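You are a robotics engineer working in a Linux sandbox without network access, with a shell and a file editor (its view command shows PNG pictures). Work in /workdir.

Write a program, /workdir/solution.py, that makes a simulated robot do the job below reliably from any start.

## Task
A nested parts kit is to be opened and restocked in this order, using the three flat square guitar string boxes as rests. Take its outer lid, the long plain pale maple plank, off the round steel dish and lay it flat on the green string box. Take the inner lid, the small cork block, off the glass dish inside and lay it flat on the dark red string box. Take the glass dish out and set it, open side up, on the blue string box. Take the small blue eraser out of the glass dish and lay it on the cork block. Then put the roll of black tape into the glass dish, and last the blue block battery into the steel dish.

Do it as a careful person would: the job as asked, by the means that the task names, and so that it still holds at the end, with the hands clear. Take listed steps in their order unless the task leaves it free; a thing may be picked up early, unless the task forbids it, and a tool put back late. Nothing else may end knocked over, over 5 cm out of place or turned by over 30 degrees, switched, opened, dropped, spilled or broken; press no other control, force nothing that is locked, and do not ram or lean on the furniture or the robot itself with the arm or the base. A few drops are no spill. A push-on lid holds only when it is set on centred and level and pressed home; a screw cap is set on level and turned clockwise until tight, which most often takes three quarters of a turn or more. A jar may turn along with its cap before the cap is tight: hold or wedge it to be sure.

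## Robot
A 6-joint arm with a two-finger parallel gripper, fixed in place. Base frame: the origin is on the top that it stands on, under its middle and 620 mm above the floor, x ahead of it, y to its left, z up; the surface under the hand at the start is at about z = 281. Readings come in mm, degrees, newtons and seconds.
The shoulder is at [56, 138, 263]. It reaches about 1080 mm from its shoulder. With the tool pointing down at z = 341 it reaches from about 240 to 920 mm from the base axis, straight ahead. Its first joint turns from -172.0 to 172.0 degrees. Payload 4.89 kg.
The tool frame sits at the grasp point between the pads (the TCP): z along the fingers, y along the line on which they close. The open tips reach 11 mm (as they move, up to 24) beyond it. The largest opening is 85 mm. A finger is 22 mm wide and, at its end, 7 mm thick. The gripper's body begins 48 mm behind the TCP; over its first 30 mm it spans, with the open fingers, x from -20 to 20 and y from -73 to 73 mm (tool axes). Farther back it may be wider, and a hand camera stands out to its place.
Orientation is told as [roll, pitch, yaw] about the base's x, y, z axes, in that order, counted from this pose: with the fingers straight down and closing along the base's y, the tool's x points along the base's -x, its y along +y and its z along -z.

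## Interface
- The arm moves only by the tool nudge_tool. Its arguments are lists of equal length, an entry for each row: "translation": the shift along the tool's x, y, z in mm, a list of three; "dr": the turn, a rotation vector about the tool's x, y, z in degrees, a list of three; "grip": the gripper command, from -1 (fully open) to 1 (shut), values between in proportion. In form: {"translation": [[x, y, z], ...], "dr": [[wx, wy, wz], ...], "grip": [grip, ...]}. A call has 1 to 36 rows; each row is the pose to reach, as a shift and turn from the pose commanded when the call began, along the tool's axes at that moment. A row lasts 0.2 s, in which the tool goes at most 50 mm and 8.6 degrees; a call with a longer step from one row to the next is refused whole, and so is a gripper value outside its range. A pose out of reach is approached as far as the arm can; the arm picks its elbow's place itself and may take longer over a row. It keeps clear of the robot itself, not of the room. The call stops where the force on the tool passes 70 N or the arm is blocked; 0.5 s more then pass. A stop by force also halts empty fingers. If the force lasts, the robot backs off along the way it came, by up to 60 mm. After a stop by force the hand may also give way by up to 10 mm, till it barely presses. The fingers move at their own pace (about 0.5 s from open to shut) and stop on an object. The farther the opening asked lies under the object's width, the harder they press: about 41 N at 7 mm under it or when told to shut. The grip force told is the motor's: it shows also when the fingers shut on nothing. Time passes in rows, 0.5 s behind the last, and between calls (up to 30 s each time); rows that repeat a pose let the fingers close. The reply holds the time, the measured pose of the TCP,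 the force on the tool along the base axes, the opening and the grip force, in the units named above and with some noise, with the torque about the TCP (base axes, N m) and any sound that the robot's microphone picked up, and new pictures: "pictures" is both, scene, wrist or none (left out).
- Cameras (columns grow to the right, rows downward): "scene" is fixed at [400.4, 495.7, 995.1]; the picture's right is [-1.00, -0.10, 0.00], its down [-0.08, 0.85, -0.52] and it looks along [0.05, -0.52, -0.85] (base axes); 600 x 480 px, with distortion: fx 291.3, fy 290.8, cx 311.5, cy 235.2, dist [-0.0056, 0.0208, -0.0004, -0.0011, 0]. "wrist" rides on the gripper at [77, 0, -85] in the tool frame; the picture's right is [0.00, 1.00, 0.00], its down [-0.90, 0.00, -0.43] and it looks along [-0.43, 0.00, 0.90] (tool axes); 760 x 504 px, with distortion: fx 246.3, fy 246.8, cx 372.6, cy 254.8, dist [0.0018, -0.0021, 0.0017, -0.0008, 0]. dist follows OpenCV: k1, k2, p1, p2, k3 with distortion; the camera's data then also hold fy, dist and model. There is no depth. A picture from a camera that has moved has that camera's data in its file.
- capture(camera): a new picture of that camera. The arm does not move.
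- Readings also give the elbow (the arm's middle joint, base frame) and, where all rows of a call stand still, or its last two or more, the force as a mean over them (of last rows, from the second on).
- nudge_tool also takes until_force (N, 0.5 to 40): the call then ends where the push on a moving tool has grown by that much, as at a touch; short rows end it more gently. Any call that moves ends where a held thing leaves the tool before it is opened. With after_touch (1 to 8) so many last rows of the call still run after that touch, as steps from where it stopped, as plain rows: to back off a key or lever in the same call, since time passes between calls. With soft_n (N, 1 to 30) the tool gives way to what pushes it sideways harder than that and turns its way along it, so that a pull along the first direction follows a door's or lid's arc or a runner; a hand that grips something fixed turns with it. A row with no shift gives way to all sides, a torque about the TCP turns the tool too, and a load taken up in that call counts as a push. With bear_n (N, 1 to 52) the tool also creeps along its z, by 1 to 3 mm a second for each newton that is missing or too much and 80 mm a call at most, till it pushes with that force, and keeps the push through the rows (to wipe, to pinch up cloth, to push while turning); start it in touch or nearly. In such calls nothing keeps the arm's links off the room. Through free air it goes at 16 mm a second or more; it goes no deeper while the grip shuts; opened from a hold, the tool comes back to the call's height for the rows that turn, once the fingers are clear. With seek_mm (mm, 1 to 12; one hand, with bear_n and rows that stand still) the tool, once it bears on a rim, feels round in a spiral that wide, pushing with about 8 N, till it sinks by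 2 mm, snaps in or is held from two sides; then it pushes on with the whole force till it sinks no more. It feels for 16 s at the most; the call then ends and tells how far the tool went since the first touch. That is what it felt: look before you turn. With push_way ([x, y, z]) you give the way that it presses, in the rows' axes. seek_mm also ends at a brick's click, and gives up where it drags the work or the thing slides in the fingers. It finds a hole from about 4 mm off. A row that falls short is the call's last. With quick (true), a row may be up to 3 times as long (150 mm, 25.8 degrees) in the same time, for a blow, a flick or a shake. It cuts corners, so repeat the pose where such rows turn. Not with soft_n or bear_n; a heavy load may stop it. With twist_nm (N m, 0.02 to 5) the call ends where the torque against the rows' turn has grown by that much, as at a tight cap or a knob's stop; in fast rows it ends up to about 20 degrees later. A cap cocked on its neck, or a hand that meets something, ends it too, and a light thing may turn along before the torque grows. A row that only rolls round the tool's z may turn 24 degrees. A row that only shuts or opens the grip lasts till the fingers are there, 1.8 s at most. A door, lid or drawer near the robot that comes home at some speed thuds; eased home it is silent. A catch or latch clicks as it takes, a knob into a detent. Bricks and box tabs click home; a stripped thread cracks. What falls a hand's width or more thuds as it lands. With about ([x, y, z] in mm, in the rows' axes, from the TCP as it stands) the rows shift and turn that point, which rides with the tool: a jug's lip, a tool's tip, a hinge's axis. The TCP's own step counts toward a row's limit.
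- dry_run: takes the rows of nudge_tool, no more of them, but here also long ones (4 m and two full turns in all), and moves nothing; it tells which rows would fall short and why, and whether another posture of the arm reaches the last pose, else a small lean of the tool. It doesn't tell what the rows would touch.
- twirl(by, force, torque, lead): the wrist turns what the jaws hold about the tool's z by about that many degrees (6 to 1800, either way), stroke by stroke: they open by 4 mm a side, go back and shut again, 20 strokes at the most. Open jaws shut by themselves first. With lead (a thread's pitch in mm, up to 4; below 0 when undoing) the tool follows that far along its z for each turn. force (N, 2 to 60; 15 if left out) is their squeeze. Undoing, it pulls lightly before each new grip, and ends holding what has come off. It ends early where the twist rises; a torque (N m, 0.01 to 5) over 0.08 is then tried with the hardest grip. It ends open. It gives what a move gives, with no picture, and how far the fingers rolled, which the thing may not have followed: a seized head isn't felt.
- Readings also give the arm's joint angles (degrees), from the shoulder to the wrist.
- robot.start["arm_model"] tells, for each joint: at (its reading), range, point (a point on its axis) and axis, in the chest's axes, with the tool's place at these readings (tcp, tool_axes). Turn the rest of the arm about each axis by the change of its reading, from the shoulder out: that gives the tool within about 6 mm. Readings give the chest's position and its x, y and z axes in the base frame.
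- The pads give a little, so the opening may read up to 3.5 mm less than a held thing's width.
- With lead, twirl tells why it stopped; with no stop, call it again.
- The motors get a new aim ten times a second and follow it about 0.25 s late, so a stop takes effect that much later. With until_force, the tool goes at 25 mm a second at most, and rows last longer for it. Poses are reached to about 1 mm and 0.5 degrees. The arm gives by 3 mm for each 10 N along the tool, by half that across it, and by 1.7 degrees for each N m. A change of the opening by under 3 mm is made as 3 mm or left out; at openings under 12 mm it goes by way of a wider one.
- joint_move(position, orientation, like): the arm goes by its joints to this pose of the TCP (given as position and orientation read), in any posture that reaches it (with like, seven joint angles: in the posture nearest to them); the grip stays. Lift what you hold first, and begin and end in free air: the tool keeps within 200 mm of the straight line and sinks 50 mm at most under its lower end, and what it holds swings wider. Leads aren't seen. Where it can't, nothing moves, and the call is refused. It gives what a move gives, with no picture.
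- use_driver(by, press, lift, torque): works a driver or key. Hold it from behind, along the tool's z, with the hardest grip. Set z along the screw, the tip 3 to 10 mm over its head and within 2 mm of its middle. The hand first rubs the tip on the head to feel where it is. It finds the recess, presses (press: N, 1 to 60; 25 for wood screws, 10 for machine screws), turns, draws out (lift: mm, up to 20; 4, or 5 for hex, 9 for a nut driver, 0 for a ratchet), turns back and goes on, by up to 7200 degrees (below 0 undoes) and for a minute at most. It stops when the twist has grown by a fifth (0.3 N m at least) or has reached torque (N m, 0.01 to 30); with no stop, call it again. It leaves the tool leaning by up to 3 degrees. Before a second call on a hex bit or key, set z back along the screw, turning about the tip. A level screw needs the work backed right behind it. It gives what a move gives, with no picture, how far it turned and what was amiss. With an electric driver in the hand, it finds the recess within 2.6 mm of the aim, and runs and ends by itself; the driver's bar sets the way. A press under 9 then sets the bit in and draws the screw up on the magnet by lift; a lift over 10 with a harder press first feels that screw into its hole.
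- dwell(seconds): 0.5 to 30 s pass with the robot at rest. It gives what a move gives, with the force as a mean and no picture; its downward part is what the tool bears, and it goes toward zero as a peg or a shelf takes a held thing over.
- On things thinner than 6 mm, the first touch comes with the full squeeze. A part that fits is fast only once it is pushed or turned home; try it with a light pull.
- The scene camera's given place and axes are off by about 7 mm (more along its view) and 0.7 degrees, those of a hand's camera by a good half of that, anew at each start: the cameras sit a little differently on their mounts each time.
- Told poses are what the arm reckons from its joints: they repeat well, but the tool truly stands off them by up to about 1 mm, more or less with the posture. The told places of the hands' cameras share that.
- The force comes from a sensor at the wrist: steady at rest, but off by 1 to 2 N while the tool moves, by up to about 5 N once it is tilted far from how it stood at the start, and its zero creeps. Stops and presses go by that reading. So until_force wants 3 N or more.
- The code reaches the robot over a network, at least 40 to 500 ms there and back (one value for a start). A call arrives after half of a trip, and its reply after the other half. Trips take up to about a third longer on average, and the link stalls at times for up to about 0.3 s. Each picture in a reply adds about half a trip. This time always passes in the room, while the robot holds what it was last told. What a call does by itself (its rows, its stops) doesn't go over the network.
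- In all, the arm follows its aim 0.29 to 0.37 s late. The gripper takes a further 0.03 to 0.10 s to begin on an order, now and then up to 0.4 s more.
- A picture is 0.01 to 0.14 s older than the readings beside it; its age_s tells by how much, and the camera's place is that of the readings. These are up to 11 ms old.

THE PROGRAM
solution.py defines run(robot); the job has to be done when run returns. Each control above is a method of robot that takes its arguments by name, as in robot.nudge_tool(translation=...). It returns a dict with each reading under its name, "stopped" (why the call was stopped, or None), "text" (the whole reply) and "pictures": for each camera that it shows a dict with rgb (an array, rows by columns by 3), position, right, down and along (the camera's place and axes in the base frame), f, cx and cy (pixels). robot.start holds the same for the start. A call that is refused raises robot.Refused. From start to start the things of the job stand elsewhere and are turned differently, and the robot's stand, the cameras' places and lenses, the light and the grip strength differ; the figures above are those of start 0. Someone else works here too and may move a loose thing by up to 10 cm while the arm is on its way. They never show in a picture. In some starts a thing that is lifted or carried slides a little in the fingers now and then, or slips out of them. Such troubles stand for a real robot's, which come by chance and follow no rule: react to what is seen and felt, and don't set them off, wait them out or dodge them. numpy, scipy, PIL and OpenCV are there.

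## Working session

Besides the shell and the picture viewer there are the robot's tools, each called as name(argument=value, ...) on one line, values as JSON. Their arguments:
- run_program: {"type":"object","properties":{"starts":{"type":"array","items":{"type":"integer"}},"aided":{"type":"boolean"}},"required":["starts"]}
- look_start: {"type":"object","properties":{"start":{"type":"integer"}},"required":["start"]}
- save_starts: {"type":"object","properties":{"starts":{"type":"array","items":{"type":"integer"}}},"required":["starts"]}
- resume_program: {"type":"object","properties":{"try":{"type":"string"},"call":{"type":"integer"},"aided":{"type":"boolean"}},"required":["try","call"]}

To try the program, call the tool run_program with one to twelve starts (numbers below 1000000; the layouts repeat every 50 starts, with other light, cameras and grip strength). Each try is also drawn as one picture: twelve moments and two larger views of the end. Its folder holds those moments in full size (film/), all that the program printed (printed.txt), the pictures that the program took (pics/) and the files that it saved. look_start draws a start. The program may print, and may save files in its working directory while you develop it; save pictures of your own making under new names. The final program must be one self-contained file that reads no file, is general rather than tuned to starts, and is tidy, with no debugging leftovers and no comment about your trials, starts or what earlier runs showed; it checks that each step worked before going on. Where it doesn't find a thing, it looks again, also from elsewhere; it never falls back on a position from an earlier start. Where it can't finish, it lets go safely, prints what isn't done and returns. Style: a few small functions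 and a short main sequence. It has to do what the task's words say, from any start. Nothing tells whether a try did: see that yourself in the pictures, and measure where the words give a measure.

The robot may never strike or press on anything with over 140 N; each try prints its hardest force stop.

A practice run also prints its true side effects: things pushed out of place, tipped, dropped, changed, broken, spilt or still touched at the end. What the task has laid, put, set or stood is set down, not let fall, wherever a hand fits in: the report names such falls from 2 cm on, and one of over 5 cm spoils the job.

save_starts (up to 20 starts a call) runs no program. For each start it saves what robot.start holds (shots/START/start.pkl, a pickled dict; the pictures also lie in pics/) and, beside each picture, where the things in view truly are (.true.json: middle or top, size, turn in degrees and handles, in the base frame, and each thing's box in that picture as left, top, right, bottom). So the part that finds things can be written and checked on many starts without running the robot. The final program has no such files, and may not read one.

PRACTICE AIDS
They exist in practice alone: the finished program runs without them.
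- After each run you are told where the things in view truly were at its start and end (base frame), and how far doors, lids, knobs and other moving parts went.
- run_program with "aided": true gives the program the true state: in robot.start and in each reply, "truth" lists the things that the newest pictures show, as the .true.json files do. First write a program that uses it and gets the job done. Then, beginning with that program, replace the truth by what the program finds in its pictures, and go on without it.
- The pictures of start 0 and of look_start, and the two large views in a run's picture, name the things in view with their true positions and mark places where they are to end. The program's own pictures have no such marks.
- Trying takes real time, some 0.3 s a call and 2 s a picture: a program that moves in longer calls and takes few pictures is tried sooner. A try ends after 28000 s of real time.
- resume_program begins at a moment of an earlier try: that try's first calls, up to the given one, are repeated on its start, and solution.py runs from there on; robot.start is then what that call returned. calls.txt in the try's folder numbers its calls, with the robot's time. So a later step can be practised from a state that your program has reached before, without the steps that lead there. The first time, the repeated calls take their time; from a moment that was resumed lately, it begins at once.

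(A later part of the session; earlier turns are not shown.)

```bash
cd /workdir && cat src/d_find.py src/e_survey.py
```

```text
def likely_places(thing, maps, reach, count=3):
    """Copies of the thing at the places within reach where its top face stands out most."""
    step = np.clip(thing.size[1] / 16, 1.5, 2 if thing.bore else 4) * max(1, reach / 400)
    radius = np.hypot(*thing.size[:2]) / 2 + 10
    grid = level_grid(thing.top, reach + radius, step)
    seen = np.ma.masked_invalid([view.sample(grid, image) for view, image in maps]).mean(0)
    seen = np.float32(np.dstack([seen.filled(0), ~np.ma.getmaskarray(seen)]))

    def mean_under(mask):
        total = cv2.filter2D(seen, -1, np.float32(mask))
        return total[..., 0] / np.maximum(total[..., 1], 0.3 * mask.sum())

    patch = level_grid(thing.top - UP, radius, step)
    period = 1 if thing.bore else 90 if thing.size[0] == thing.size[1] else 180
    yaws = np.arange(0, period, np.clip(900 / thing.size[0], 4, 15))
    gaps = [replace(thing, yaw=yaw).outside(patch) if thing.colour is is_grey
            else replace(thing, yaw=yaw).gap(patch) for yaw in yaws]
    scores = np.array([mean_under(gap < 0) - mean_under((gap > 1) & (gap < 9)) for gap in gaps])
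    best = scores.max(0) - (apart(grid, thing.foot) > reach)
    for _ in range(count):
        peak = np.unravel_index(best.argmax(), best.shape)
        best[apart(grid, grid[peak]) < max(12, thing.size[1] / 4)] = -2
        yield replace(thing, foot=grid[peak] - thing.size[2] * UP,
                      yaw=yaws[scores[:, peak[0], peak[1]].argmax()])


def outline_contrast(thing, maps, poses):
    """For rows of x, y, z and yaw: how sharply the thing's colour ends at its outline."""
    points, first, second = (part @ turn(-poses[:, 3:] * UP) for part in thing.edges())
    points = points + poses[:, None, :3]
    pairs = [(-1, 3), (-1, -5.5)] if thing.colour is is_glass else [(-d, d) for d in (1, 2.2, 4)]
    total = count = outline = 0
    for view, image in maps:
        a, b = (((view.eye - points) * face).sum(-1, keepdims=True) for face in (first, second))
        outward = unit(np.sign(b) * (b * first - a * second) + 1e-9)
        top_only = thing.colour in (is_maple, is_cork, is_glass, is_grey)
        bounding = second[..., 2] > 0 if top_only else (a * b)[..., 0] < 0
        outline = outline | bounding
        for inner, outer in pairs:
            contrast = (view.sample(points + inner * outward, image)
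                        - view.sample(points + outer * outward, image))
            total = total + bounding * np.nan_to_num(contrast)
            count = count + bounding * np.isfinite(contrast)
    return total.sum(1) / (count.sum(1) + 1) * np.sqrt((count > 0).sum(1) / outline.sum(1))


def refine(thing, maps):
    """A score, and the thing moved level to where its outline fits best."""
    moves = lattice((0, -1, 1), (0, -1, 1), [0] if thing.bore else (0, -1, 1)) @ np.array(
        [[*heading(thing.yaw), 0], [*heading(thing.yaw + 90), 0], [0, 0, 0, 140 / thing.size[0]]])
    pose = np.append(thing.foot, thing.yaw)
    for step in (4, 3, 3, 2, 2, 1.5, 1.5, 1, 1, 0.6, 0.4, 0.25):
        scores = outline_contrast(thing, maps, pose + step * moves)
        pose = pose + step * moves[scores.argmax()]
    return scores.max(), replace(thing, foot=pose[:3], yaw=pose[3])


def variants(thing, any_face):
    """The ways in which a small block may lie at its place; a larger thing has but one."""
    short, middle, long = sorted(thing.size)
    if long > 50:
        return [thing]
    sizes = [(long, middle, short), (long, short, middle), (middle, short, long)]
    return [replace(thing, size=size, yaw=thing.yaw + swing)
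            for size in (sizes if any_face else [thing.size]) if size[2] < 4 * size[1]
            for swing in ((0, 45, 90, 135) if short > 10 else [0])]


# ---------------------------------------------------------------- the surroundings

def grain(view, grid, sigma):
    """The wood grain that a view shows on a plane, free of shading."""
    colour = view.sample(grid)
    pattern = blur(colour[..., 0] + 0.36 * colour[..., 1] + 0.3 * colour[..., 2], sigma)
    pattern[~(is_wood(*np.moveaxis(colour, 2, 0)) > 0.5)] = np.nan
    return pattern - blur(pattern, 2 * sigma)


def calibrate(views, centre):
    """The correction of the camera's mount with which all views agree on the bench's grain."""
    grid = level_grid(centre, 330, 2.0)

    def mismatch(mount, sigma):
        for view in views:
            view.remount(mount)
        seen = np.ma.masked_invalid([grain(view, grid, sigma)[::2, ::2] for view in views])
        return (seen - seen.mean(0)).filled(np.nan)

    mount, probes = np.zeros(6), np.diag([0.5, 0.5, 0.5, 0.1, 0.1, 0.1])
    for sigma in (3, 3, 2, 2, 1.5, 1, 1, 1):
        error = mismatch(mount, sigma)
        slopes = np.stack([mismatch(mount + probe, sigma) - error for probe in probes], -1)
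        usable = np.isfinite(slopes).all(-1)
        spread = ndimage.uniform_filter(np.nan_to_num(error) ** 2, (1, 7, 7))[usable]
        weight = 1 / (spread + np.median(spread) + 1e-8)
        step = np.linalg.lstsq(slopes[usable] * weight[:, None], -error[usable] * weight)[0]
        mount = mount + 1.5 * step @ probes
    for view in views:
        view.remount(mount)
    return mount


def find_back_board(views, centre):
    """The upright plane on whose grain the views agree best: (normal, offset), with
    point @ normal - offset as the distance in front of it."""
    grid = level_grid(centre, 600, 3.0)
    patterns = []
    for view in views:
        green = blur(view.colour[..., 0], 1)
        green[~(view.likeness(is_wood) > 0.5)] = np.nan
        patterns.append(np.clip(green - blur(green, 5), -0.02, 0.02))
    votes = np.zeros(grid.shape[:2])
    for height in range(40, 220, 3):
        seen = np.nan_to_num([v.sample(grid + np.float32(height * UP), p)
                              for v, p in zip(views, patterns)])
        votes += seen.sum(0) ** 2 - (seen ** 2).sum(0)
    lines = []
    for angle in np.arange(0, 180, 0.5):
        bins = np.rint((grid - centre) @ heading(angle)).astype(int).ravel() + 900
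        total = ndimage.gaussian_filter1d(np.bincount(bins, votes.ravel()), 3)
        lines.append((total.max(), angle, total.argmax() - 900))
    _, angle, distance = max(lines)
    normal = heading(angle + 180 * (distance > 0))
    return normal, centre @ normal - abs(distance)


def agreement(views, grid):
    """For each view: how well its fine detail on a plane matches that of the others."""
    seen = []
    for view in views:
        detail = view.sample(grid) * np.float32([2, 1, 1])
        detail -= blur(detail, 1.5)
        seen.append(detail / np.sqrt(blur(np.nansum(detail ** 2, -1), 1.5) + 2e-4)[..., None])
    count, seen = np.isfinite(seen).sum(0)[..., 0], np.nan_to_num(seen)
    total = seen.sum(0)
    return [blur((detail * (total - detail)).sum(-1) / (count + 0.5), 1.5) for detail in seen]


def height_map(views, grid, levels):
    """The heights of what stands on the grid, by a sweep of level planes through the views."""
    shape, step = grid.shape[:2], grid[0, 1, 0] - grid[0, 0, 0]
    eyes = [(view.eye - grid[0, 0]) / [step, step, 1] for view in views]
    best = np.zeros((len(views),) + shape, np.float32)
    level = np.zeros(best.shape, np.uint8)
    for k, height in enumerate(levels):
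        for i, score in enumerate(agreement(views, grid + np.float32(height * UP))):
            part = height / eyes[i][2]
            along_rays = np.c_[(1 - part) * np.eye(2), part * eyes[i][:2]]
            score = cv2.warpAffine(score, cv2.invertAffineTransform(along_rays), shape)
            level[i][score > best[i]] = k
            best[i] = np.maximum(best[i], score + 0.1 * (k == 0))
    votes = np.zeros((len(levels),) + shape, np.uint8)
    for i, eye in enumerate(eyes):
        y, x = np.nonzero(best[i] > 0.22)
        part = levels[level[i, y, x]] / eye[2]
        cells = np.rint([y + part * (eye[1] - y), x + part * (eye[0] - x)]).astype(int)
        hits = np.zeros_like(votes)
        hits[(level[i, y, x], *cells.clip(0, shape[0] - 1))] = 1
        votes += ndimage.maximum_filter1d(hits, 2, 0)
    return ((votes >= 4) * levels[:, None, None]).max(0)


class Room:
    """What is known of the bench, its back board, the clutter and the kit."""
    LEVELS = np.arange(0, 121, 3)
    CELL = 2.5

    def __init__(self):
        self.kit = Kit()
        self.bench = NOMINAL_BENCH
        self.normal, self.offset = UP, -np.inf
        self.grid = self.bare = self.heights = self.distances = None

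    def off_board(self, points):
        return points @ self.normal - self.offset

    def on_bench(self, point):
        return point * LEVEL + self.bench * UP

    def map_clutter(self, views, centre):
        self.grid = level_grid(centre, 480, self.CELL)
        self.heights = height_map(views, self.grid, self.LEVELS) * (self.off_board(self.grid) > 14)
        wood = [view.sample(self.grid, view.likeness(is_wood)) for view in views]
        self.bare = blur(np.ma.masked_invalid(wood).mean(0).filled(0), 1.5) > 0.65
        self.unclutter(self.kit.known())

    def unclutter(self, things):
        """Takes the kit's things, and mere specks, out of the clutter."""
        for thing in things:
            low = self.heights < thing.top[2] - self.bench + 10
            self.heights[thing.outside(self.grid) < 11 * low] = 0
        patches, _ = ndimage.label(self.heights > 6, np.ones((3, 3)))
        self.heights[(np.bincount(patches.ravel()) < 8)[patches] | (patches == 0)] = 0
        self.distances = np.array([
            cv2.distanceTransform(np.uint8(self.heights <= level), cv2.DIST_L2, 5).clip(0, 99)
            for level in self.LEVELS]) * self.CELL

    def gap(self, points, but=(), board=True):
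        """The level distance from each point to the nearest obstacle that reaches up to it."""
        gap = np.where(points[..., 2] > self.bench, self.off_board(points) if board else 99.0, 0)
        if self.distances is not None:
            x, y, z = np.moveaxis((points - self.grid[0, 0]) / [self.CELL, self.CELL, 3], -1, 0)
            gap = np.minimum(gap, ndimage.map_coordinates(self.distances, [z, y, x], order=0,
                                                          mode="nearest"))
        for thing in self.kit.known(but):
            low = points[..., 2] < thing.top[2]
            gap[low] = np.minimum(gap[low], thing.gap(points[low]))
        return gap

    def support(self, thing):
        """The height at which a thing rests at its place. Boxes and steel dish stay below."""
        seats = [other.seat(thing)[2] for other in self.kit.known([thing])
                 if thing.bite and other.size[0] > 60 and other.foot[2] < self.bench + 45
                 and other.outside(thing.foot) < 0]
        return max(seats + [self.bench])

    def match(self, thing, views, reach):
        """A score, and a copy of the thing where the views show it best within that reach."""
        hiding = [other.hull() for other in self.kit.known([thing, self.kit.glass])
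                  if other.foot[2] > thing.top[2] - 1 or other.colour is thing.colour]
        maps = [(view, view.likeness(thing.colour, hiding)) for view in views]
        fits = []
        for guess in [replace(thing), *likely_places(thing, maps, reach)]:
            ray = np.mean([view.eye for view in views], 0) - guess.foot
            for variant in variants(guess, len(views) == 2):
                if self.grid is not None:
                    height = self.support(variant)
                    rise = height - guess.foot[2] + (variant.size[2] - guess.size[2]) / 2
                    variant.foot = (guess.foot + rise * ray / ray[2]) * LEVEL + height * UP
                score, seen = refine(variant, maps)
                expected = 1.1 + 0.3 * (apart(seen.foot, thing.foot) < 8)
                fits.append((score * expected if seen.size == thing.size else score, seen))
        return max(fits, key=lambda fit: fit[0])

    def spot(self, thing, views, reach=130, around=None):
        """Updates a thing's place from the views, if they show it."""
        guess = thing if around is None else replace(thing, foot=around)
        score, seen = self.match(guess, views, reach)
        if score < thing.contrast:
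            return False
        thing.size, thing.foot, thing.yaw = seen.size, seen.foot, seen.yaw
        return True
```

```bash
cd /workdir && cat src/f_arm.py src/g_plan.py
```

```text
# ---------------------------------------------------------------- the arm

def fingertip(width):
    """How far the fingertips reach beyond the TCP at this opening."""
    return np.interp(width, [0, 24, 40, 56, 66, 76, 85], [23.7, 23.8, 22.5, 19.5, 17.2, 14, 10.8])


def hand_hulls(width, pad=5):
    """Corner points, in the tool frame, of the parts of the hand that its camera sees."""
    tip, inner = fingertip(width) + pad, width / 2 - pad
    finger = list(product((inner, inner + 12 + 2 * pad), (tip, tip - 48)))
    linkage = [(inner, tip - 42), (inner + 36, tip - 46), (76, -68), (0, -62)]
    palm = list(product((0, 46), (-47, -64)))
    return [np.array([(x, side * y, z) for y, z in part for x in (-half - pad, half + pad)])
            for part, half in ((finger, 11), (linkage, 17), (palm, 15)) for side in (-1, 1)]


def hand_points(opening, width):
    """Points, in the tool frame, that fill the hand as it closes from the opening to the width."""
    tip, inner = fingertip(width), opening / 2
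    finger = block((-11, 11), (0, 1), (-40, 0), step=8)
    finger[:, 1] *= 7 - 0.15 * finger[:, 2]
    half = np.vstack([finger + (0, inner, tip),
                      block((-22, 22), (0, inner + 30), (tip - 40, tip - 40)),
                      block((-22, 22), (inner + 30, 74), (-60, -60)),
                      block((-32, 32), (0, 44), (-42, -42)),
                      block((-58, 100), (0, 22), (-66, -66)),
                      lattice((-58, 100), (0, 11, 22), (-80, -95, -115))])
    body = [42 * heading(np.arange(0, 360, 30)) - back * UP for back in range(80, 300, 25)]
    return np.vstack([half, half * (1, -1, 1), *body])


def posture(tcp, pointing):
    """For tool poses: the wrist's place, the arm's stretch and the tool's x at zero spin."""
    wrist = tcp - HAND_LENGTH * pointing
    swing = np.degrees(np.arcsin(134 / np.maximum(apart(wrist, SHOULDER), 134)))
    across = heading(bearing(wrist - SHOULDER) - swing + 90)
    ahead = unit(np.cross(pointing, across))
    return wrist, length(wrist - 100 * ahead - 134 * across - SHOULDER), -ahead


def spin(tcp, axes):
    """The angle of the arm's last joint."""
    zero = posture(tcp, axes[..., 2])[2]
    return -bearing(np.einsum("...i,...ij->...j", zero, axes))


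def route(start, end):
    """Poses between two, on which the wrist goes straight and its last joint turns evenly."""
    spins = np.array([spin(*start), spin(*end)])
    count = 2 + int(max(length(end[0] - start[0]) / 25, np.ptp(spins) / 7,
                        length(end[1][:, 2] - start[1][:, 2]) * 10))
    for part in np.linspace(0, 1, count):
        straight = (1 - part) * start[1][:, 2] + part * end[1][:, 2]
        z = unit(straight)
        tcp = (1 - part) * start[0] + part * end[0] + HAND_LENGTH * (z - straight) * LEVEL
        x = turn(spins @ (1 - part, part) * z) @ posture(tcp, z)[2]
        yield tcp, np.stack([x, np.cross(z, x), z], -1)


@dataclass
class Hold:
    """How a thing sits in the hand: its foot and its axes in the tool frame."""
    thing: Thing
    foot: np.ndarray
    axes: np.ndarray
    width: float
    opening: float

    @property
    def parting(self):
        """The opening with which the thing is let go."""
        return min(self.width + (8 if self.thing.bore else 15), WIDE_OPEN)

    def points(self):
        """Points on the thing, with room for it to sag in the fingers."""
        under, top = self.thing.body()
        return np.vstack([under - 0.7 * self.thing.bite * UP, top]) @ self.axes.T + self.foot


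class Arm:
    def __init__(self, robot, room):
        self.robot, self.room = robot, room
        self.mount = np.zeros(6)
        self.opening = WIDE_OPEN
        self.hold = None
        self.read(robot.start)

    def read(self, reply):
        self.tcp = np.array(reply["position"], float)
        self.axes = Rotation.from_euler("xyz", reply["orientation"], True).as_matrix() @ FINGERS_DOWN
        self.width = reply["gripper_width"]
        if self.hold:
            thing = self.hold.thing
            thing.foot = self.tcp + self.axes @ self.hold.foot
            thing.yaw = bearing(self.axes @ self.hold.axes[:, 0])
            if self.width < 0.55 * self.hold.width:
                self.hold = None
                thing.foot[2] = self.room.support(thing)
                raise Setback(f"the {thing.name} slipped out of the fingers")

    def attainable(self, tcp, axes):
        """The pose, moved as far as is needed to be in reach and keep the arm off the board."""
        while True:
            wrist, stretch, _ = posture(tcp, axes[:, 2])
            if stretch > FULL_STRETCH + 2:
                tcp = tcp - 2 * unit((wrist - SHOULDER) * (1, 1, 0.1))
            elif self.room.off_board(wrist) < WRIST_ROOM - 3:
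                tcp = tcp + 2 * self.room.normal
            else:
                return tcp, axes

    def follow(self, poses, pace=35, **options):
        """Goes through the poses and tells whether it got to the last."""
        rows = [(self.tcp, self.axes)]
        for tcp, axes in poses:
            last, facing = rows[-1]
            swing = turn_vector(facing.T @ axes)
            count = 1 + int(max(length(tcp - last) / pace, length(swing) / 8))
            rows += [(last + part * (tcp - last), facing @ turn(part * swing))
                     for part in np.arange(1, count + 1) / count]
        rows = rows[1:] + rows[-1:]
        for first in range(0, len(rows), 36):
            batch = rows[first:first + 36]
            reply = self.robot.nudge_tool(
                translation=[((tcp - self.tcp) @ self.axes).tolist() for tcp, _ in batch],
                dr=[turn_vector(self.axes.T @ axes).tolist() for _, axes in batch],
                grip=[1 - 2 * self.opening / WIDE_OPEN] * len(batch), **options)
            self.read(reply)
            if reply["stopped"]:
                return False
        return True

    def shift(self, way, pace=20, **options):
        return self.follow([(self.tcp + way, self.axes)], pace, **options)

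    def touch(self, way, force=4):
        """Goes that way slowly and tells whether it was stopped by a touch."""
        return not self.shift(way, pace=4, until_force=force)

    def set_fingers(self, opening):
        self.opening = float(min(opening, WIDE_OPEN))
        self.follow([(self.tcp, self.axes)] * 2)

    def travel(self, tcp, axes):
        """Goes to a pose, over whatever is in the way. A load is kept low and ends above it."""
        poses = list(route((self.tcp, self.axes), (tcp, axes)))
        shape, but, floor = hand_points(self.width, self.width), (), self.room.bench + 95
        if self.hold:
            shape, but, floor = np.vstack([shape, self.hold.points()]), [self.hold.thing], 0
        heights = []
        for place, facing in poses:
            lift = max(0, floor - place[2])
            while lift < 200 and self.room.gap(shape @ facing.T + place + (lift - 14) * UP,
                                               but, board=False).min() < 16:
                lift += 5
            heights.append(place[2] + lift)
        path = [(place * LEVEL + height * UP, facing)
                for (place, facing), height in zip(poses, ndimage.maximum_filter1d(heights, 3))]
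        path += [] if self.hold else [(tcp, axes)]
        if not self.follow([self.attainable(*pose) for pose in path]):
            raise Setback("the arm was stopped on its way")

    def look(self):
        hulls = hand_hulls(self.width)
        if self.hold:
            hulls.append(self.hold.foot + 1.08 * (self.hold.points() - self.hold.foot))
        picture = self.robot.capture(camera="wrist")["pictures"]["wrist"]
        return View(picture, self.mount, [hull @ self.axes.T + self.tcp for hull in hulls])

    def look_from(self, tcp, axes):
        self.travel(tcp, axes)
        return self.look()


# ---------------------------------------------------------------- planning

@dataclass
class Plan:
    """A tool pose that takes or leaves a thing; the price tells how awkward it is."""
    price: float = np.inf
    tcp: np.ndarray = None
    axes: np.ndarray = None
    hold: Hold = None
    thing: Thing = None

    def __lt__(self, other):
        return self.price < other.price


def crowding(gap):
    return np.where(gap < 2.5, np.inf, 90 * ramp(gap, 16, 0) ** 2)


def cheapest(room, tcp, axes, cost, shape, but=()):
    """The price and index of the best among those tool poses that the arm can take."""
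    wrist, stretch, _ = posture(tcp, axes[..., 2])
    twist = abs(spin(tcp, axes))
    allowed = ((stretch < FULL_STRETCH) & (twist < 172) & (apart(wrist, SHOULDER) > 230)
               & (room.off_board(wrist) > WRIST_ROOM))
    cost = np.where(allowed, cost + 0.03 * twist + 8 * ramp(stretch, 770, FULL_STRETCH), np.inf)
    best = (np.inf, 0)
    for i in np.argsort(cost)[:300]:
        if cost[i] >= best[0]:
            break
        best = min(best, (cost[i] + crowding(room.gap(shape @ axes[i].T + tcp[i], but).min()), i))
    return best


def leaning_poses(point, aims, yaw):
    """Tool poses that have the point at one of the aims in the tool frame, and their costs."""
    choices = lattice(span(56, 7), span(56, 7), span(180, 30))
    axes = turn(choices * LEVEL) @ turn((choices + yaw) * UP) @ FINGERS_DOWN
    cost = 0.3 * length(choices * LEVEL) + 0.06 * abs(choices[:, 2])
    return (np.vstack([point - axes @ aim for aim in aims]), np.tile(axes, (len(aims), 1, 1)),
            np.tile(cost, len(aims)))


def plan_look(room, point, distance, yaw, other_eye=None):
    """A pose that shows the point from as nearly above as may be, well beside the other eye."""
    aims = lattice([35, 65], span(distance / 3, distance / 3), distance + np.array([0, 60, 150]))
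    tcp, axes, cost = leaning_poses(point, aims, yaw)
    rays = tcp + axes @ CAMERA - point
    cost += 0.08 * length(rays) + 0.5 * abs(angle_between(rays, UP) - 8)
    if other_eye is not None:
        cost += 30 * ramp(angle_between(rays, other_eye - point), 26, 0)
    cost[tcp[:, 2] < room.bench + 90] = np.inf
    price, i = cheapest(room, tcp, axes, cost, hand_points(WIDE_OPEN, 0))
    return Plan(price, tcp[i], axes[i])


def plan_grasp(room, thing, side, pitch, by_wall):
    """The best grasp with that pitch, across the thing's width (side 0) or length (side 90)."""
    width = thing.size[0] / 2 - thing.bore if by_wall else thing.size[side == 0]
    opening = min(width + (16 if by_wall or width < 12 else 22), WIDE_OPEN)
    twists = span(180, 10) if thing.bore else span(20, 10) if thing.size[0] < 50 else [0]
    twist, roll, flip = lattice(twists, [0] if by_wall else span(12, 6), [0, 180]).T
    jaws = attitude(np.c_[thing.yaw + side + twist, roll, 0 * roll])
    tool = turn([0, pitch, 0]) @ turn(flip[:, None] * UP) @ FINGERS_DOWN
    corner, slant = 11 * abs(np.sin(np.radians(pitch))), abs(np.sin(np.radians(roll)))
    rise = np.maximum(thing.size[2] - thing.bite,
                      min(3, thing.size[2] / 4) + corner + (opening / 2 + 7) * slant)
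    depth = thing.size[2] - rise + corner / 2 - slant * width / 2
    tips = np.c_[tool[:, 0, 2] * depth / 2, 0 * rise + by_wall * (thing.bore + width / 2), rise]
    tcp = tips - fingertip(width) * tool[..., 2]
    cost = abs(twist) * (not thing.bore) + 2 * abs(roll) + abs(pitch) * (2 if by_wall else 0.3)
    cost[depth < 0.6 * min(thing.bite, thing.size[2] - 1)] = np.inf
    places = thing.foot + np.einsum("nij,nj->ni", jaws, tcp)
    price, i = cheapest(room, places, jaws @ tool, cost + side / 30,
                        hand_points(opening, width), [thing])
    hold = Hold(thing, -tcp[i] @ tool[i], tool[i].T @ turn(-side * UP), width, opening)
    return Plan(price, places[i], jaws[i] @ tool[i], hold)


def resting_places(room, thing, target, reach, but=()):
    """Rows of x, y, z, yaw and cost: where on the target the thing has room."""
    offsets = lattice(span(reach, reach / 8), span(reach, reach / 8), [0])
    feet = target.seat(thing) + offsets[length(offsets) <= reach]
    rows = []
    for swing in span(93, 3) if thing.size[0] > 150 else span(180, 15):
        points = thing.body()[0] @ turn((thing.yaw + swing) * UP).T + feet[:, None]
        gap = np.minimum(room.gap(points + (1 - min(3, target.size[2])) * UP, [thing, target, *but]),
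                         target.gap(points + UP)).min(1)
        cost = crowding(gap) + 0.8 * apart(feet, target.foot) + 0.03 * abs(swing)
        rows.append(np.c_[feet, np.full(len(feet), thing.yaw + swing), cost][np.isfinite(cost)])
    return np.vstack(rows)


def plan_set_down(room, hold, places):
    """The best of the places for this hold. Near the board, a plank goes down edge first."""
    if not len(places):
        return Plan()
    index, roll = lattice(range(len(places)), span(26, 2) if hold.width > 60 else [0]).T
    places = places[index.astype(int)]
    flat = turn(places[:, 3:4] * UP)
    rolled = attitude(np.c_[places[:, 3], roll, 0 * roll])
    edge = -np.sign(roll)[:, None] * hold.width / 2
    axes = rolled @ hold.axes.T
    tcp = places[:, :3] + edge * (flat - rolled)[..., 1] - axes @ hold.foot
    price, i = cheapest(room, tcp, axes, places[:, 4] + 0.2 * abs(roll) + 0.03 * roll ** 2,
                        hand_points(hold.parting, hold.width), [hold.thing])
    return Plan(price, tcp[i], axes[i], hold,
                replace(hold.thing, foot=places[i, :3], yaw=places[i, 3]))


def plan_move(room, thing, target, reach=0, but=()):
    """The grasp and set-down that are best together; the latter bears the whole price."""
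    by_wall = bool(thing.bore) and room.kit.glass in (thing, target)
    places = resting_places(room, thing, target, reach + target.size[1] / 5, but)
    steepest = 6 if by_wall else 30 if thing.size[0] > 60 else 60
    grasps = [plan_grasp(room, thing, side, pitch, by_wall) for pitch in span(steepest, 6)
              for side in ([0, 90] if thing.size[0] < 50 else [0])]
    best = (Plan(), Plan())
    for grasp in sorted(grasps):
        if grasp.price + places[:, 4].min(initial=np.inf) < best[1].price:
            set_down = plan_set_down(room, grasp.hold, places)
            set_down.price += grasp.price
            best = (grasp, set_down) if set_down < best[1] else best
    return best


def free_patch(room, near):
    """A bare patch of the bench, within easy reach and out of the plank's way."""
    points = np.float64(room.grid)
    handy = ((room.off_board(points) > WRIST_ROOM + 40) & (abs(apart(points, SHOULDER) - 600) < 210)
             & (apart(points, room.kit.green.foot) > 220))
    clear = np.minimum(room.gap(points + UP), room.CELL * ndimage.distance_transform_edt(room.bare))
    merit = np.minimum(clear, 55) - 0.04 * apart(points, near)
    return Thing("bench", (20, 20, 0), foot=points[handy][merit[handy].argmax()])
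```

```bash
cd /workdir && cat src/h_act.py dev/hook.py chk.sh dev/ed.py
```

```text
# ---------------------------------------------------------------- looking

def look_at(arm, point, distance, yaw=None, other_eye=None):
    yaw = bearing(arm.axes[:, 1]) - 90 if yaw is None else yaw
    pose = plan_look(arm.room, point, distance, yaw, other_eye)
    return arm.look_from(pose.tcp, pose.axes) if pose.price < np.inf else arm.look()


def standoff(thing):
    return 80 + 0.45 * thing.size[0]


def look_around(arm, centre):
    """Pictures of the bench from high above the centre."""
    facing = bearing(centre - SHOULDER)
    return [arm.look_from(centre + turn(facing * UP) @ place, turn((facing + yaw) * UP) @ FINGERS_DOWN)
            for *place, yaw in [(-190, 70, 310, 0), (-190, -80, 310, 0), (-70, -80, 280, 0),
                                (-90, -20, 270, -70), (-90, 20, 270, 70), (-40, 90, 270, 0)]]


def look_along_board(arm, centre):
    """Pictures of the strip of bench between the centre and the back board."""
    normal = arm.room.normal
    along = unit((centre - SHOULDER) * LEVEL - (centre - SHOULDER) @ normal * normal)
    corner = centre - arm.room.off_board(centre) * normal
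    stations = np.arange(-230, 400, 100)
    return [look_at(arm, corner + station * along + out * normal, 200, bearing(normal) + yaw)
            for out, yaw, way in ((250, 60, 1), (110, 120, -1)) for station in stations[::way]]


def search(arm, thing):
    """Looks for a thing all over the bench."""
    centre = arm.room.on_bench(arm.room.kit.steel.foot)
    views = look_around(arm, centre) + look_along_board(arm, centre)
    if not arm.room.spot(thing, views, 620, around=centre):
        raise Setback(f"the {thing.name} was not found")


def locate(arm, thing):
    """Finds a thing from close by; where it is not seen, from farther off and then anywhere."""
    misses = 0
    for _ in range(7):
        if thing.foot is None or misses == 3:
            search(arm, thing)
            misses = 0
        place, distance = thing.top, standoff(thing) + 55 * misses
        yaw = bearing(place - SHOULDER) + 75 * (-1) ** misses if misses else None
        views = [look_at(arm, place, distance, yaw)]
        views.append(look_at(arm, place, distance, other_eye=views[0].eye))
        misses = 0 if arm.room.spot(thing, views, 130 + 50 * misses) else misses + 1
        if not misses and apart(place, thing.foot) < 35:
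            return views
    raise Setback(f"the {thing.name} was not seen clearly")


def find_kit(arm):
    """Roughly where the kit stands: between the green and the red box."""
    room = arm.room
    boxes = [room.kit.green, room.kit.red]
    for swing in (None, -45, 45, 0, -90, 90):
        if swing is not None:
            views = [arm.look_from(room.on_bench(SHOULDER) + 420 * heading(swing) + 370 * UP,
                                   attitude([swing, 0, -15]) @ FINGERS_DOWN)]
        else:
            views = [View(arm.robot.start["pictures"]["scene"])]
        for box in boxes:
            if box.foot is None:
                room.spot(box, views, 950, around=room.on_bench(SHOULDER))
        if all(box.foot is not None for box in boxes):
            return (boxes[0].foot + boxes[1].foot) / 2
    raise Setback("the string boxes were not found")


def feel_bench(arm):
    """Takes the bench's height from a touch on the plank, which tops the closed kit."""
    room, kit = arm.room, arm.room.kit
    arm.travel(kit.plank.top + 70 * UP, turn(bearing(kit.plank.top - SHOULDER) * UP) @ FINGERS_DOWN)
    arm.set_fingers(20)
    touched = arm.touch(-62 * UP)
    stack = kit.steel.floor + sum(thing.size[2] for thing in (kit.glass, kit.cork, kit.plank))
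    bench = arm.tcp[2] - fingertip(arm.width) - stack - 0.6
    arm.shift(60 * UP)
    arm.set_fingers(WIDE_OPEN)
    if not touched:
        raise Setback("the maple plank was not felt where it was seen")
    room.bench = bench
    kit.plank.foot[2] = bench + stack - kit.plank.size[2]


def survey(arm):
    """Calibrates the hand camera and finds the bench, its back board, the kit and the clutter."""
    room, kit = arm.room, arm.room.kit
    centre = find_kit(arm)
    views = look_around(arm, centre)
    arm.mount = calibrate(views, centre)
    if not room.spot(kit.plank, views, 260, around=centre + 50 * UP):
        raise Setback("the maple plank was not found")
    feel_bench(arm)
    centre = room.on_bench(kit.plank.foot)
    arm.mount = calibrate(views, centre)
    room.normal, room.offset = find_back_board(views, centre)
    views += look_along_board(arm, centre)
    arm.mount = calibrate(views, centre)
    room.spot(kit.plank, views)
    if not room.spot(kit.steel, views, around=centre):
        raise Setback("the steel dish was not found")
    for thing in (kit.green, kit.red, kit.blue, kit.tape, kit.battery):
        room.spot(thing, views, 560, around=centre)
    for thing, under in ((kit.glass, kit.steel), (kit.cork, kit.glass)):
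        thing.foot, thing.yaw = under.seat(thing), kit.plank.yaw
    room.map_clutter(views, centre - 120 * room.normal + 80 * heading(bearing(centre - SHOULDER)))


# ---------------------------------------------------------------- handling

def withdraw(arm):
    arm.touch(-25 * arm.axes[:, 2], force=8)
    arm.shift(-45 * arm.axes[:, 2])
    arm.set_fingers(WIDE_OPEN)


def pick(arm, grasp):
    """Takes hold of a thing after a last look at it, and lifts it a little."""
    hold, thing, ahead = grasp.hold, grasp.hold.thing, grasp.axes[:, 2]
    before = thing.foot
    view = arm.look_from(grasp.tcp - standoff(thing) * ahead, grasp.axes)
    if not arm.room.spot(thing, [view]) or apart(before, thing.foot) > 8:
        raise Setback(f"the {thing.name} has moved")
    arm.set_fingers(hold.opening)
    arm.follow([(grasp.tcp - 45 * ahead, grasp.axes)])
    beyond = 3 * (thing.size[2] < 8)
    if arm.touch(grasp.tcp + beyond * ahead - arm.tcp):
        if arm.tcp[2] > grasp.tcp[2] + min(4, thing.size[2] / 2):
            withdraw(arm)
            raise Setback(f"the fingers met something on their way to the {thing.name}")
        arm.shift(1.2 * UP)
    arm.set_fingers(0)
    if not 0.6 * hold.width < arm.width < hold.width + 6:
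        arm.set_fingers(hold.opening)
        withdraw(arm)
        raise Setback(f"the fingers missed the {thing.name}")
    arm.hold = hold
    arm.follow([arm.attainable(arm.tcp + 15 * UP, arm.axes)], pace=5)


def glance(arm, target, yaw):
    """Looks past the load, turned to that yaw, at the thing on which it is to go."""
    hold = arm.hold
    axes = turn(yaw * UP) @ hold.axes.T
    for back in (0, 50, 100):
        if hold.thing is arm.room.kit.plank:
            aside = heading(yaw + 90)
            way = aside * np.sign(aside @ arm.room.normal) * (135 + back) + (50 + back) * UP
        else:
            way = -axes @ (78, 0, 60 + 0.4 * target.size[0] + back)
        if arm.room.spot(target, [arm.look_from(target.top + way, axes)]):
            return
    raise Setback(f"the {target.name} was not found")


def set_down(arm, target):
    """Lowers the load onto the target until it bears, and lets go."""
    room, hold = arm.room, arm.hold
    for looked in (False, True):
        plan = plan_set_down(room, hold, resting_places(room, hold.thing, target, target.size[1] / 4))
        if plan.price == np.inf:
            raise Setback(f"there is no room for the {hold.thing.name} on the {target.name}")
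        if target.colour and not looked:
            glance(arm, target, plan.thing.yaw)
    arm.travel(plan.tcp, plan.axes)
    if not arm.touch(plan.tcp - 6 * UP - arm.tcp) or arm.tcp[2] > plan.tcp[2] + hold.thing.bite + 4:
        arm.shift(25 * UP)
        raise Setback(f"the {hold.thing.name} did not come to rest on the {target.name}")
    arm.hold = None
    hold.thing.foot, hold.thing.yaw = plan.thing.foot, plan.thing.yaw
    arm.set_fingers(hold.parting)
    withdraw(arm)


def slide(arm, thing, way):
    """Draws a flat thing along under the fingertips."""
    pose = leaning_pose(arm.room, thing.top + 12 * UP, fingertip(20) * UP,
                        bearing(arm.room.normal), 20, [thing])
    if pose.price == np.inf:
        raise Setback(f"the {thing.name} is out of reach")
    arm.travel(pose.tcp - 80 * pose.axes[:, 2], pose.axes)
    arm.set_fingers(20)
    if arm.touch(pose.tcp - arm.tcp) or arm.touch(-16 * UP):
        pressed = arm.tcp - 1.5 * UP
        arm.follow([(pressed, arm.axes), (pressed + way, arm.axes)], pace=4)
    withdraw(arm)


def move(arm, thing, target):
    """Moves a thing onto a target; by way of the bare bench if no one grasp will do."""
    arm.room.unclutter([thing])
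    grasp, plan = plan_move(arm.room, thing, target)
    if plan.price == np.inf:
        target = free_patch(arm.room, thing.foot)
        grasp, plan = plan_move(arm.room, thing, target)
    if plan.price == np.inf:
        raise Setback(f"the {thing.name} is out of reach")
    pick(arm, grasp)
    set_down(arm, target)


def make_room(arm, home):
    """Where the plank has no room on the green box, sets a small thing aside or draws the
    box out a little from its home. Tells whether it did."""
    room, kit = arm.room, arm.room.kit
    direct = plan_move(room, kit.plank, kit.green)[1]
    if direct.price < 55:
        return False
    leeway = max(0, 40 - apart(kit.green.foot, home))
    for but, bother in (((), 15), ((kit.tape, kit.battery), 25)):
        plan = plan_move(room, kit.plank, kit.green, leeway, but)[1]
        if plan.price < np.inf and plan.price - 0.5 * leeway + bother < min(direct.price, 100):
            break
    else:
        return False
    for thing in but:
        if plan.thing.outside(thing.hull()).min() < 12:
            locate(arm, thing)
            move(arm, thing, free_patch(room, thing.foot))
            return True
    way = (plan.thing.foot - kit.green.foot) * LEVEL
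    if min(length(way), leeway) > 8:
        slide(arm, kit.green, way * min(1, leeway / length(way)))
        return True
    return False


# ---------------------------------------------------------------- the job

def put(arm, thing, target):
    """Works at one step until the thing is seen to rest on its target."""
    room, home = arm.room, target.foot
    for _ in range(10):
        try:
            if arm.hold:
                set_down(arm, target if arm.hold.thing is thing else free_patch(room, arm.tcp))
            views = locate(arm, thing)
            if target.foot is None or (apart(thing.foot, target.foot) < 60
                                       and not room.spot(target, views)):
                locate(arm, target)
            if thing.rests_on(target):
                return
            while thing is room.kit.plank and make_room(arm, home):
                locate(arm, target)
            move(arm, thing, target)
        except Setback as setback:
            print(f"Trying again: {setback}.")
    raise Unfinished(f"the {thing.name} could not be put in its place")


def run(robot):
    room = Room()
    arm, kit = Arm(robot, room), room.kit
    steps = [(kit.plank, kit.green), (kit.cork, kit.red), (kit.glass, kit.blue),
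             (kit.eraser, kit.cork), (kit.tape, kit.glass), (kit.battery, kit.steel)]
    try:
        survey(arm)
        for thing, target in steps:
            if thing is kit.eraser:
                thing.foot = kit.glass.seat(thing)
            put(arm, thing, target)
    except (Unfinished, Setback, robot.Refused) as trouble:
        print(f"Stopped: {trouble}.")


# ======================= dev hook
import pickle as _pk, time as _tm, traceback as _tb, copy as _cp
_NAMES={'maple plank':'maple blank','cork block':'cork sanding block','glass dish':'glass dish','eraser':'blue fret eraser','tape':'black insulating tape','battery':'block battery','steel dish':'steel parts dish','green box':'green string box','red box':'red string box','blue box':'blue string box'}
_T={}; _SP=[]; _ST={'call':0,'pic':0,'clock':0}; _LOG=open('dev.txt','w',buffering=1); _VW={}
np.set_printoptions(precision=1,suppress=True,linewidth=200)
def _log(*a): print('[%d]'%_ST['call'],*a,file=_LOG)
class _Proxy:
    def __init__(s,r): s.r=r; s.start=r.start; s.Refused=r.Refused; s.take(r.start)
    def take(s,rep):
        tr=rep.get('truth')
        for t in (tr['things'] if isinstance(tr,dict) else tr or []): _T[t['name']]=t
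        _ST['clock']=rep.get('clock',_ST['clock'])
        return rep
    def nudge_tool(s,**k):
        _ST['call']+=1; rep=s.take(s.r.nudge_tool(**k))
        if rep['stopped'] or 'until_force' in k or len(k['grip'])==3 or 'hear' in rep['text'] or 'sound' in rep['text']:
            _log('   nudge',len(k['grip']),k.get('until_force',''),rep['position'],rep['orientation'],'F',rep['contact_force'],'w',rep['gripper_width'],(rep['stopped'] or '')[:110],{a:b for a,b in rep.items() if 'sound' in a or 'hear' in a} or '')
        return rep
    def capture(s,**k):
        _ST['call']+=1; rep=s.take(s.r.capture(**k))
        for p in rep['pictures'].values():
            p['id']=_ST['call']; cv2.imwrite('v%03d.png'%p['id'],p['rgb'][:,:,::-1])
        return rep
_vinit=View.__init__
def _vi(s,picture,mount=np.zeros(6),hiding=()):
    _vinit(s,picture,mount,hiding)
    if 'id' in picture: _VW[picture['id']]=({k:v for k,v in picture.items() if k!='rgb'},[np.float32(h) for h in hiding],_cp.deepcopy(_T))
View.__init__=_vi
def _state(kit): return {k:(t.size,None if t.foot is None else t.foot.copy(),t.yaw) for k,t in vars(kit).items()}
_bf=Room.match
def _mt(*a,**k):
    r=_bf(*a,**k); _ST['fit']=r; return r
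Room.match=_mt
_spot=Room.spot
def _sp(room,thing,views,reach=130,around=None):
    st=_state(room.kit); ok=_spot(room,thing,views,reach,around); t=_T.get(_NAMES[thing.name]); sc,raw=_ST['fit']
    _SP.append(dict(name=thing.name,state=st,views=[v.picture.get('id') for v in views],reach=reach,around=around,truth=t,mount=_ST['arm'].mount,bench=room.bench,call=_ST['call']))
    e=''
    if t and thing.foot is None: e='BAD'
    elif t:
        tf=np.array([*t['centre'][:2],t['foot_top_z'][0]]); e='err %s yaw %.0f tilt %s'%(thing.foot-tf,0 if thing.bore else wrap(thing.yaw-t['yaw'],90 if thing.size[0]==thing.size[1] else 180),t['tilt'])
        if apart(thing.foot,tf)>4 or not ok or abs(thing.foot[2]-tf[2])>3: e+=' BAD'
    _log('spot',thing.name,len(views),ok,'%.2f'%sc,thing.foot,'%.0f'%thing.yaw,thing.size,e)
    if _TRUTH and t and 'BAD' in e:
        thing.foot=tf; thing.yaw=t['yaw']; thing.size=st[[k for k,x in vars(room.kit).items() if x is thing][0]][0]; return True
    return ok
Room.spot=_sp
def _wrap(name,show):
    f=globals()[name]
    def g(*a,**k):
        t=_tm.time()
        try: r=f(*a,**k)
        except Setback as e:
            _log(name,'SETBACK',e); raise
        _log(name,show(a,r),'(%.1fs)'%(_tm.time()-t)); return r
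    globals()[name]=g
def _pl(p): return 'none' if p.tcp is None else '%.0f %s lean %.0f spin %.0f %s'%(p.price,p.tcp,np.degrees(np.arccos(min(1,-p.axes[2,2]))),spin(p.tcp,p.axes),'' if p.thing is None else '-> %s %.0f'%(p.thing.foot,p.thing.yaw))
_wrap('plan_move',lambda a,r:'%s>%s %s: %s | %s'%(a[1].name,a[2].name,[len(x) if isinstance(x,tuple) else x for x in a[3:]],_pl(r[0]),_pl(r[1])))
_wrap('calibrate',lambda a,r:r); _wrap('find_back_board',lambda a,r:'%.1f %.1f'%(bearing(r[0]),a[1]@r[0]-r[1])); _wrap('feel_bench',lambda a,r:a[0].room.bench)
for _n in ('pick','set_down','slide','survey','put'): _wrap(_n,lambda a,r:'done')
_ai=Arm.__init__
def _ain(s,*a): _ST['arm']=s; _ai(s,*a)
Arm.__init__=_ain
_run=run
def run(robot):
    t=_tm.time()
    try: _run(_Proxy(robot))
    except Exception: print(_tb.format_exc()[-900:])
    r=_ST['arm'].room
    _pk.dump(dict(spots=_SP,views=_VW,room=(r.bench,r.normal,r.offset,r.grid,r.heights),end=_state(r.kit)),open('dev.pkl','wb'))
    _log('end clock',_ST['clock'],'real %.0f'%(_tm.time()-t))
#!/bin/sh
cd /workdir; date +%T; for d in runs/$1*; do echo "== $d $(tail -1 $d/dev.txt)"; grep -E "BAD|SETBACK|False" $d/dev.txt | grep -v "put SETB" | cut -c1-150 | head -${2:-10}; done
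import glob
def rep(a,b,n=1):
    hits=[f for f in sorted(glob.glob('/workdir/src/*.py')) if a in open(f).read()]
    assert len(hits)==1 and (open(hits[0]).read().count(a)==n),(a[:60],hits)
    s=open(hits[0]).read(); open(hits[0],'w').write(s.replace(a,b))
def fn(name,new):
    """replace a top-level function"""
    import re
    for f in sorted(glob.glob('/workdir/src/*.py')):
        s=open(f).read(); m=re.search(r'^def %s\(.*?(?=\n\n\n|\Z)'%name,s,re.S|re.M)
        if m: open(f,'w').write(s[:m.start()]+(new.strip('\n')+s[m.end():] if new else s[m.end()+3:])); return
    raise KeyError(name)
```

```bash
cd /workdir && grep -n "battery" runs/012_start29/dev.txt | head -12 | cut -c1-220; echo; awk '/put done/{n++} n>=5' runs/012_start29/dev.txt | head -30 | cut -c1-260; echo; awk '/put done/{n++} n>=5' runs/012_start34/dev.txt | head -20 | cut -c1-260
```

```text
18:[47] spot battery 20 True 0.60 [1109.   -15.3  280.9] 234 (26, 17, 45) err [ 1.  -1.3 -0.1] yaw 3 tilt 0
117:[185] spot battery 2 True 0.87 [1108.7  -15.9  280.9] 231 (26, 17, 45) err [ 0.7 -1.9 -0.1] yaw -0 tilt 0
118:[185] plan_move battery>steel dish []: 50 [1103.1  -13.9  311.8] lean 54 spin -172  | 68 [678.7 196.5 325.8] lean 54 spin -63 -> [679.3 190.5 294.9] 186 (0.3s)
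119:[188] spot battery 1 True 0.88 [1109.1  -15.6  280.9] 238 (26, 17, 45) err [ 1.1 -1.6 -0.1] yaw 7 tilt 0
125:[194] pick SETBACK the fingers met something on their way to the battery
126:[199] spot battery 2 True 0.90 [1109.   -16.   280.9] 231 (26, 17, 45) err [ 1.  -2.  -0.1] yaw 0 tilt 0
127:[199] plan_move battery>steel dish []: 53 [1101.7  -15.7  311.6] lean 54 spin -161  | 70 [678.3 196.5 325.8] lean 54 spin -33 -> [675.6 190.5 294.9] 156 (0.3s)
128:[202] spot battery 1 True 0.86 [1109.   -15.8  280.9] 240 (26, 17, 45) err [ 1.  -1.8 -0.1] yaw 9 tilt 0
134:[208] pick SETBACK the fingers met something on their way to the battery
135:[213] spot battery 2 True 0.88 [1108.8  -15.6  280.9] 231 (26, 17, 45) err [ 0.8 -1.6 -0.1] yaw -0 tilt 0
136:[213] plan_move battery>steel dish []: 50 [1103.1  -13.6  311.8] lean 54 spin -172  | 68 [678.7 196.5 325.8] lean 54 spin -63 -> [679.3 190.5 294.9] 186 (0.2s)
137:[216] spot battery 1 True 0.87 [1109.   -15.8  280.9] 239 (26, 17, 45) err [ 1.  -1.8 -0.1] yaw 8 tilt 0

[180] put done (94.5s)
[185] spot battery 2 True 0.87 [1108.7  -15.9  280.9] 231 (26, 17, 45) err [ 0.7 -1.9 -0.1] yaw -0 tilt 0
[185] plan_move battery>steel dish []: 50 [1103.1  -13.9  311.8] lean 54 spin -172  | 68 [678.7 196.5 325.8] lean 54 spin -63 -> [679.3 190.5 294.9] 186 (0.3s)
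[188] spot battery 1 True 0.88 [1109.1  -15.6  280.9] 238 (26, 17, 45) err [ 1.1 -1.6 -0.1] yaw 7 tilt 0
[189]    nudge 3  [1033.3, 10.2, 365.3] [0.5, 54.3, 161.0] F [3.9, -3.1, 3.6] w 48.0  
[190]    nudge 3  [1068.5, -1.8, 337.7] [-0.1, 54.0, 160.5] F [4.5, -2.5, 2.3] w 48.0  
[191]    nudge 13 4 [1091.0, -8.5, 348.9] [-0.4, 55.0, 160.3] F [3.8, -2.6, 2.7] w 48.0 stopped in row 10: the arm was blocked (forearm on something outside); the commanded pose is now the measured  
[192]    nudge 8 8 [1071.7, -1.6, 363.0] [-0.5, 55.0, 160.3] F [3.9, -2.9, 2.0] w 48.0  
[194]    nudge 3  [1036.6, 10.4, 388.6] [-0.5, 55.0, 160.3] F [3.7, -3.0, 2.5] w 85.2  
[194] pick SETBACK the fingers met something on their way to the battery
[199] spot battery 2 True 0.90 [1109.   -16.   280.9] 231 (26, 17, 45) err [ 1.  -2.  -0.1] yaw 0 tilt 0
[199] plan_move battery>steel dish []: 53 [1101.7  -15.7  311.6] lean 54 spin -161  | 70 [678.3 196.5 325.8] lean 54 spin -33 -> [675.6 190.5 294.9] 156 (0.3s)
[202] spot battery 1 True 0.86 [1109.   -15.8  280.9] 240 (26, 17, 45) err [ 1.  -1.8 -0.1] yaw 9 tilt 0
[203]    nudge 3  [1033.6, 15.5, 365.7] [-10.2, 53.4, 143.0] F [3.6, -2.9, 1.9] w 48.0  
[204]    nudge 3  [1068.6, -1.1, 337.4] [-10.1, 53.3, 143.0] F [3.6, -3.9, 2.2] w 48.0  
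[205]    nudge 13 4 [1085.4, -5.8, 350.5] [-11.2, 54.2, 142.3] F [3.8, -3.0, 1.8] w 48.0 stopped in row 9: the arm was blocked (forearm on something outside); the commanded pose is now the measured o 
[206]    nudge 8 8 [1066.8, 3.1, 365.0] [-11.2, 54.3, 142.3] F [3.6, -3.4, 2.0] w 48.0  
[208]    nudge 3  [1032.6, 17.6, 390.5] [-11.2, 54.3, 142.3] F [4.1, -2.6, 1.9] w 85.2  
[208] pick SETBACK the fingers met something on their way to the battery
[213] spot battery 2 True 0.88 [1108.8  -15.6  280.9] 231 (26, 17, 45) err [ 0.8 -1.6 -0.1] yaw -0 tilt 0
[213] plan_move battery>steel dish []: 50 [1103.1  -13.6  311.8] lean 54 spin -172  | 68 [678.7 196.5 325.8] lean 54 spin -63 -> [679.3 190.5 294.9] 186 (0.2s)
[216] spot battery 1 True 0.87 [1109.   -15.8  280.9] 239 (26, 17, 45) err [ 1.  -1.8 -0.1] yaw 8 tilt 0
[217]    nudge 3  [1032.7, 10.4, 366.0] [-0.3, 53.9, 160.6] F [4.0, -2.9, 2.4] w 48.0  
[218]    nudge 3  [1068.4, -1.7, 338.2] [-0.3, 53.9, 160.6] F [3.1, -2.3, 3.0] w 48.0  
[219]    nudge 13 4 [1091.8, -6.8, 348.0] [-0.7, 54.9, 160.5] F [3.6, -3.6, 2.1] w 48.0 stopped in row 11: the arm was blocked (forearm on something outside); the commanded pose is now the measured  
[220]    nudge 8 8 [1071.9, -0.7, 362.6] [-0.7, 55.0, 160.4] F [4.0, -3.8, 2.9] w 48.0  
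[222]    nudge 3  [1037.0, 11.2, 388.2] [-0.7, 54.9, 160.4] F [3.8, -3.1, 2.8] w 85.2  
[222] pick SETBACK the fingers met something on their way to the battery
[227] spot battery 2 True 0.90 [1108.9  -15.6  280.9] 231 (26, 17, 45) err [ 0.9 -1.6 -0.1] yaw 0 tilt 0
[227] plan_move battery>steel dish []: 53 [1101.6  -15.3  311.6] lean 54 spin -161  | 70 [678.3 196.5 325.8] lean 54 spin -33 -> [675.6 190.5 294.9] 156 (0.3s)

[164] put done (68.5s)
[168] spot battery 2 True 0.69 [1099.6  196.9  281.1] 33 (26, 17, 45) err [ 1.6 -1.1  0.1] yaw -4 tilt 0
[168] plan_move battery>steel dish []: 28 [1094.4  193.5  312.1] lean 54 spin 157  | 37 [679.3 198.  326.1] lean 54 spin 24 -> [674.7 202.1 295.1] 138 (0.2s)
[170] spot battery 1 True 0.83 [1099.   198.   281.1] 38 (26, 17, 45) err [1.  0.  0.1] yaw 1 tilt 0
[171]    nudge 3  [1032.3, 152.8, 366.0] [0.5, 54.1, -146.7] F [-1.1, 1.4, 0.1] w 38.9  
[172]    nudge 3  [1063.0, 174.3, 338.7] [-0.3, 53.9, -147.3] F [-1.0, 1.5, -0.3] w 38.9  
[173]    nudge 13 4 [1077.8, 186.0, 340.5] [0.7, 54.7, -146.2] F [-0.7, 1.5, 0.3] w 38.9 stopped in row 8: the arm was blocked (forearm on something outside); the commanded pose is now the measured o 
[174]    nudge 8 8 [1061.4, 174.8, 354.2] [0.7, 54.7, -146.2] F [-1.3, 1.5, 0.2] w 38.9  
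[176]    nudge 3  [1030.3, 154.9, 380.1] [0.7, 54.7, -146.2] F [-0.6, 1.6, -0.3] w 84.9  
[176] pick SETBACK the fingers met something on their way to the battery
[180] spot battery 2 True 0.70 [1099.2  197.   281.1] 213 (26, 17, 45) err [ 1.2 -1.   0.1] yaw -4 tilt 0
[180] plan_move battery>steel dish []: 28 [1094.1  193.6  312.1] lean 54 spin 157  | 37 [679.3 198.  326.1] lean 54 spin 24 -> [674.7 202.1 295.1] 318 (0.2s)
[182] spot battery 1 True 0.83 [1098.8  198.2  281.1] 38 (26, 17, 45) err [0.8 0.2 0.1] yaw 1 tilt 0
[183]    nudge 3  [1031.1, 153.5, 366.0] [-0.1, 53.7, -147.2] F [-1.2, 1.3, 0.6] w 39.1  
[184]    nudge 3  [1063.6, 174.5, 338.5] [0.3, 54.1, -146.9] F [-0.7, 1.4, -0.3] w 39.1  
[185]    nudge 13 4 [1078.1, 186.4, 340.8] [1.4, 54.9, -145.8] F [-0.7, 1.7, 0.4] w 39.1 stopped in row 8: the arm was blocked (forearm on something outside); the commanded pose is now the measured o 
[186]    nudge 8 8 [1061.5, 175.6, 354.4] [1.4, 54.9, -145.8] F [-0.5, 1.7, -0.3] w 39.1  
[188]    nudge 3  [1029.9, 156.3, 380.5] [1.4, 54.9, -145.7] F [-1.1, 1.8, 0.1] w 85.1  
[188] pick SETBACK the fingers met something on their way to the battery
[192] spot battery 2 True 0.70 [1099.3  197.   281.1] 213 (26, 17, 45) err [ 1.3 -1.   0.1] yaw -4 tilt 0
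```

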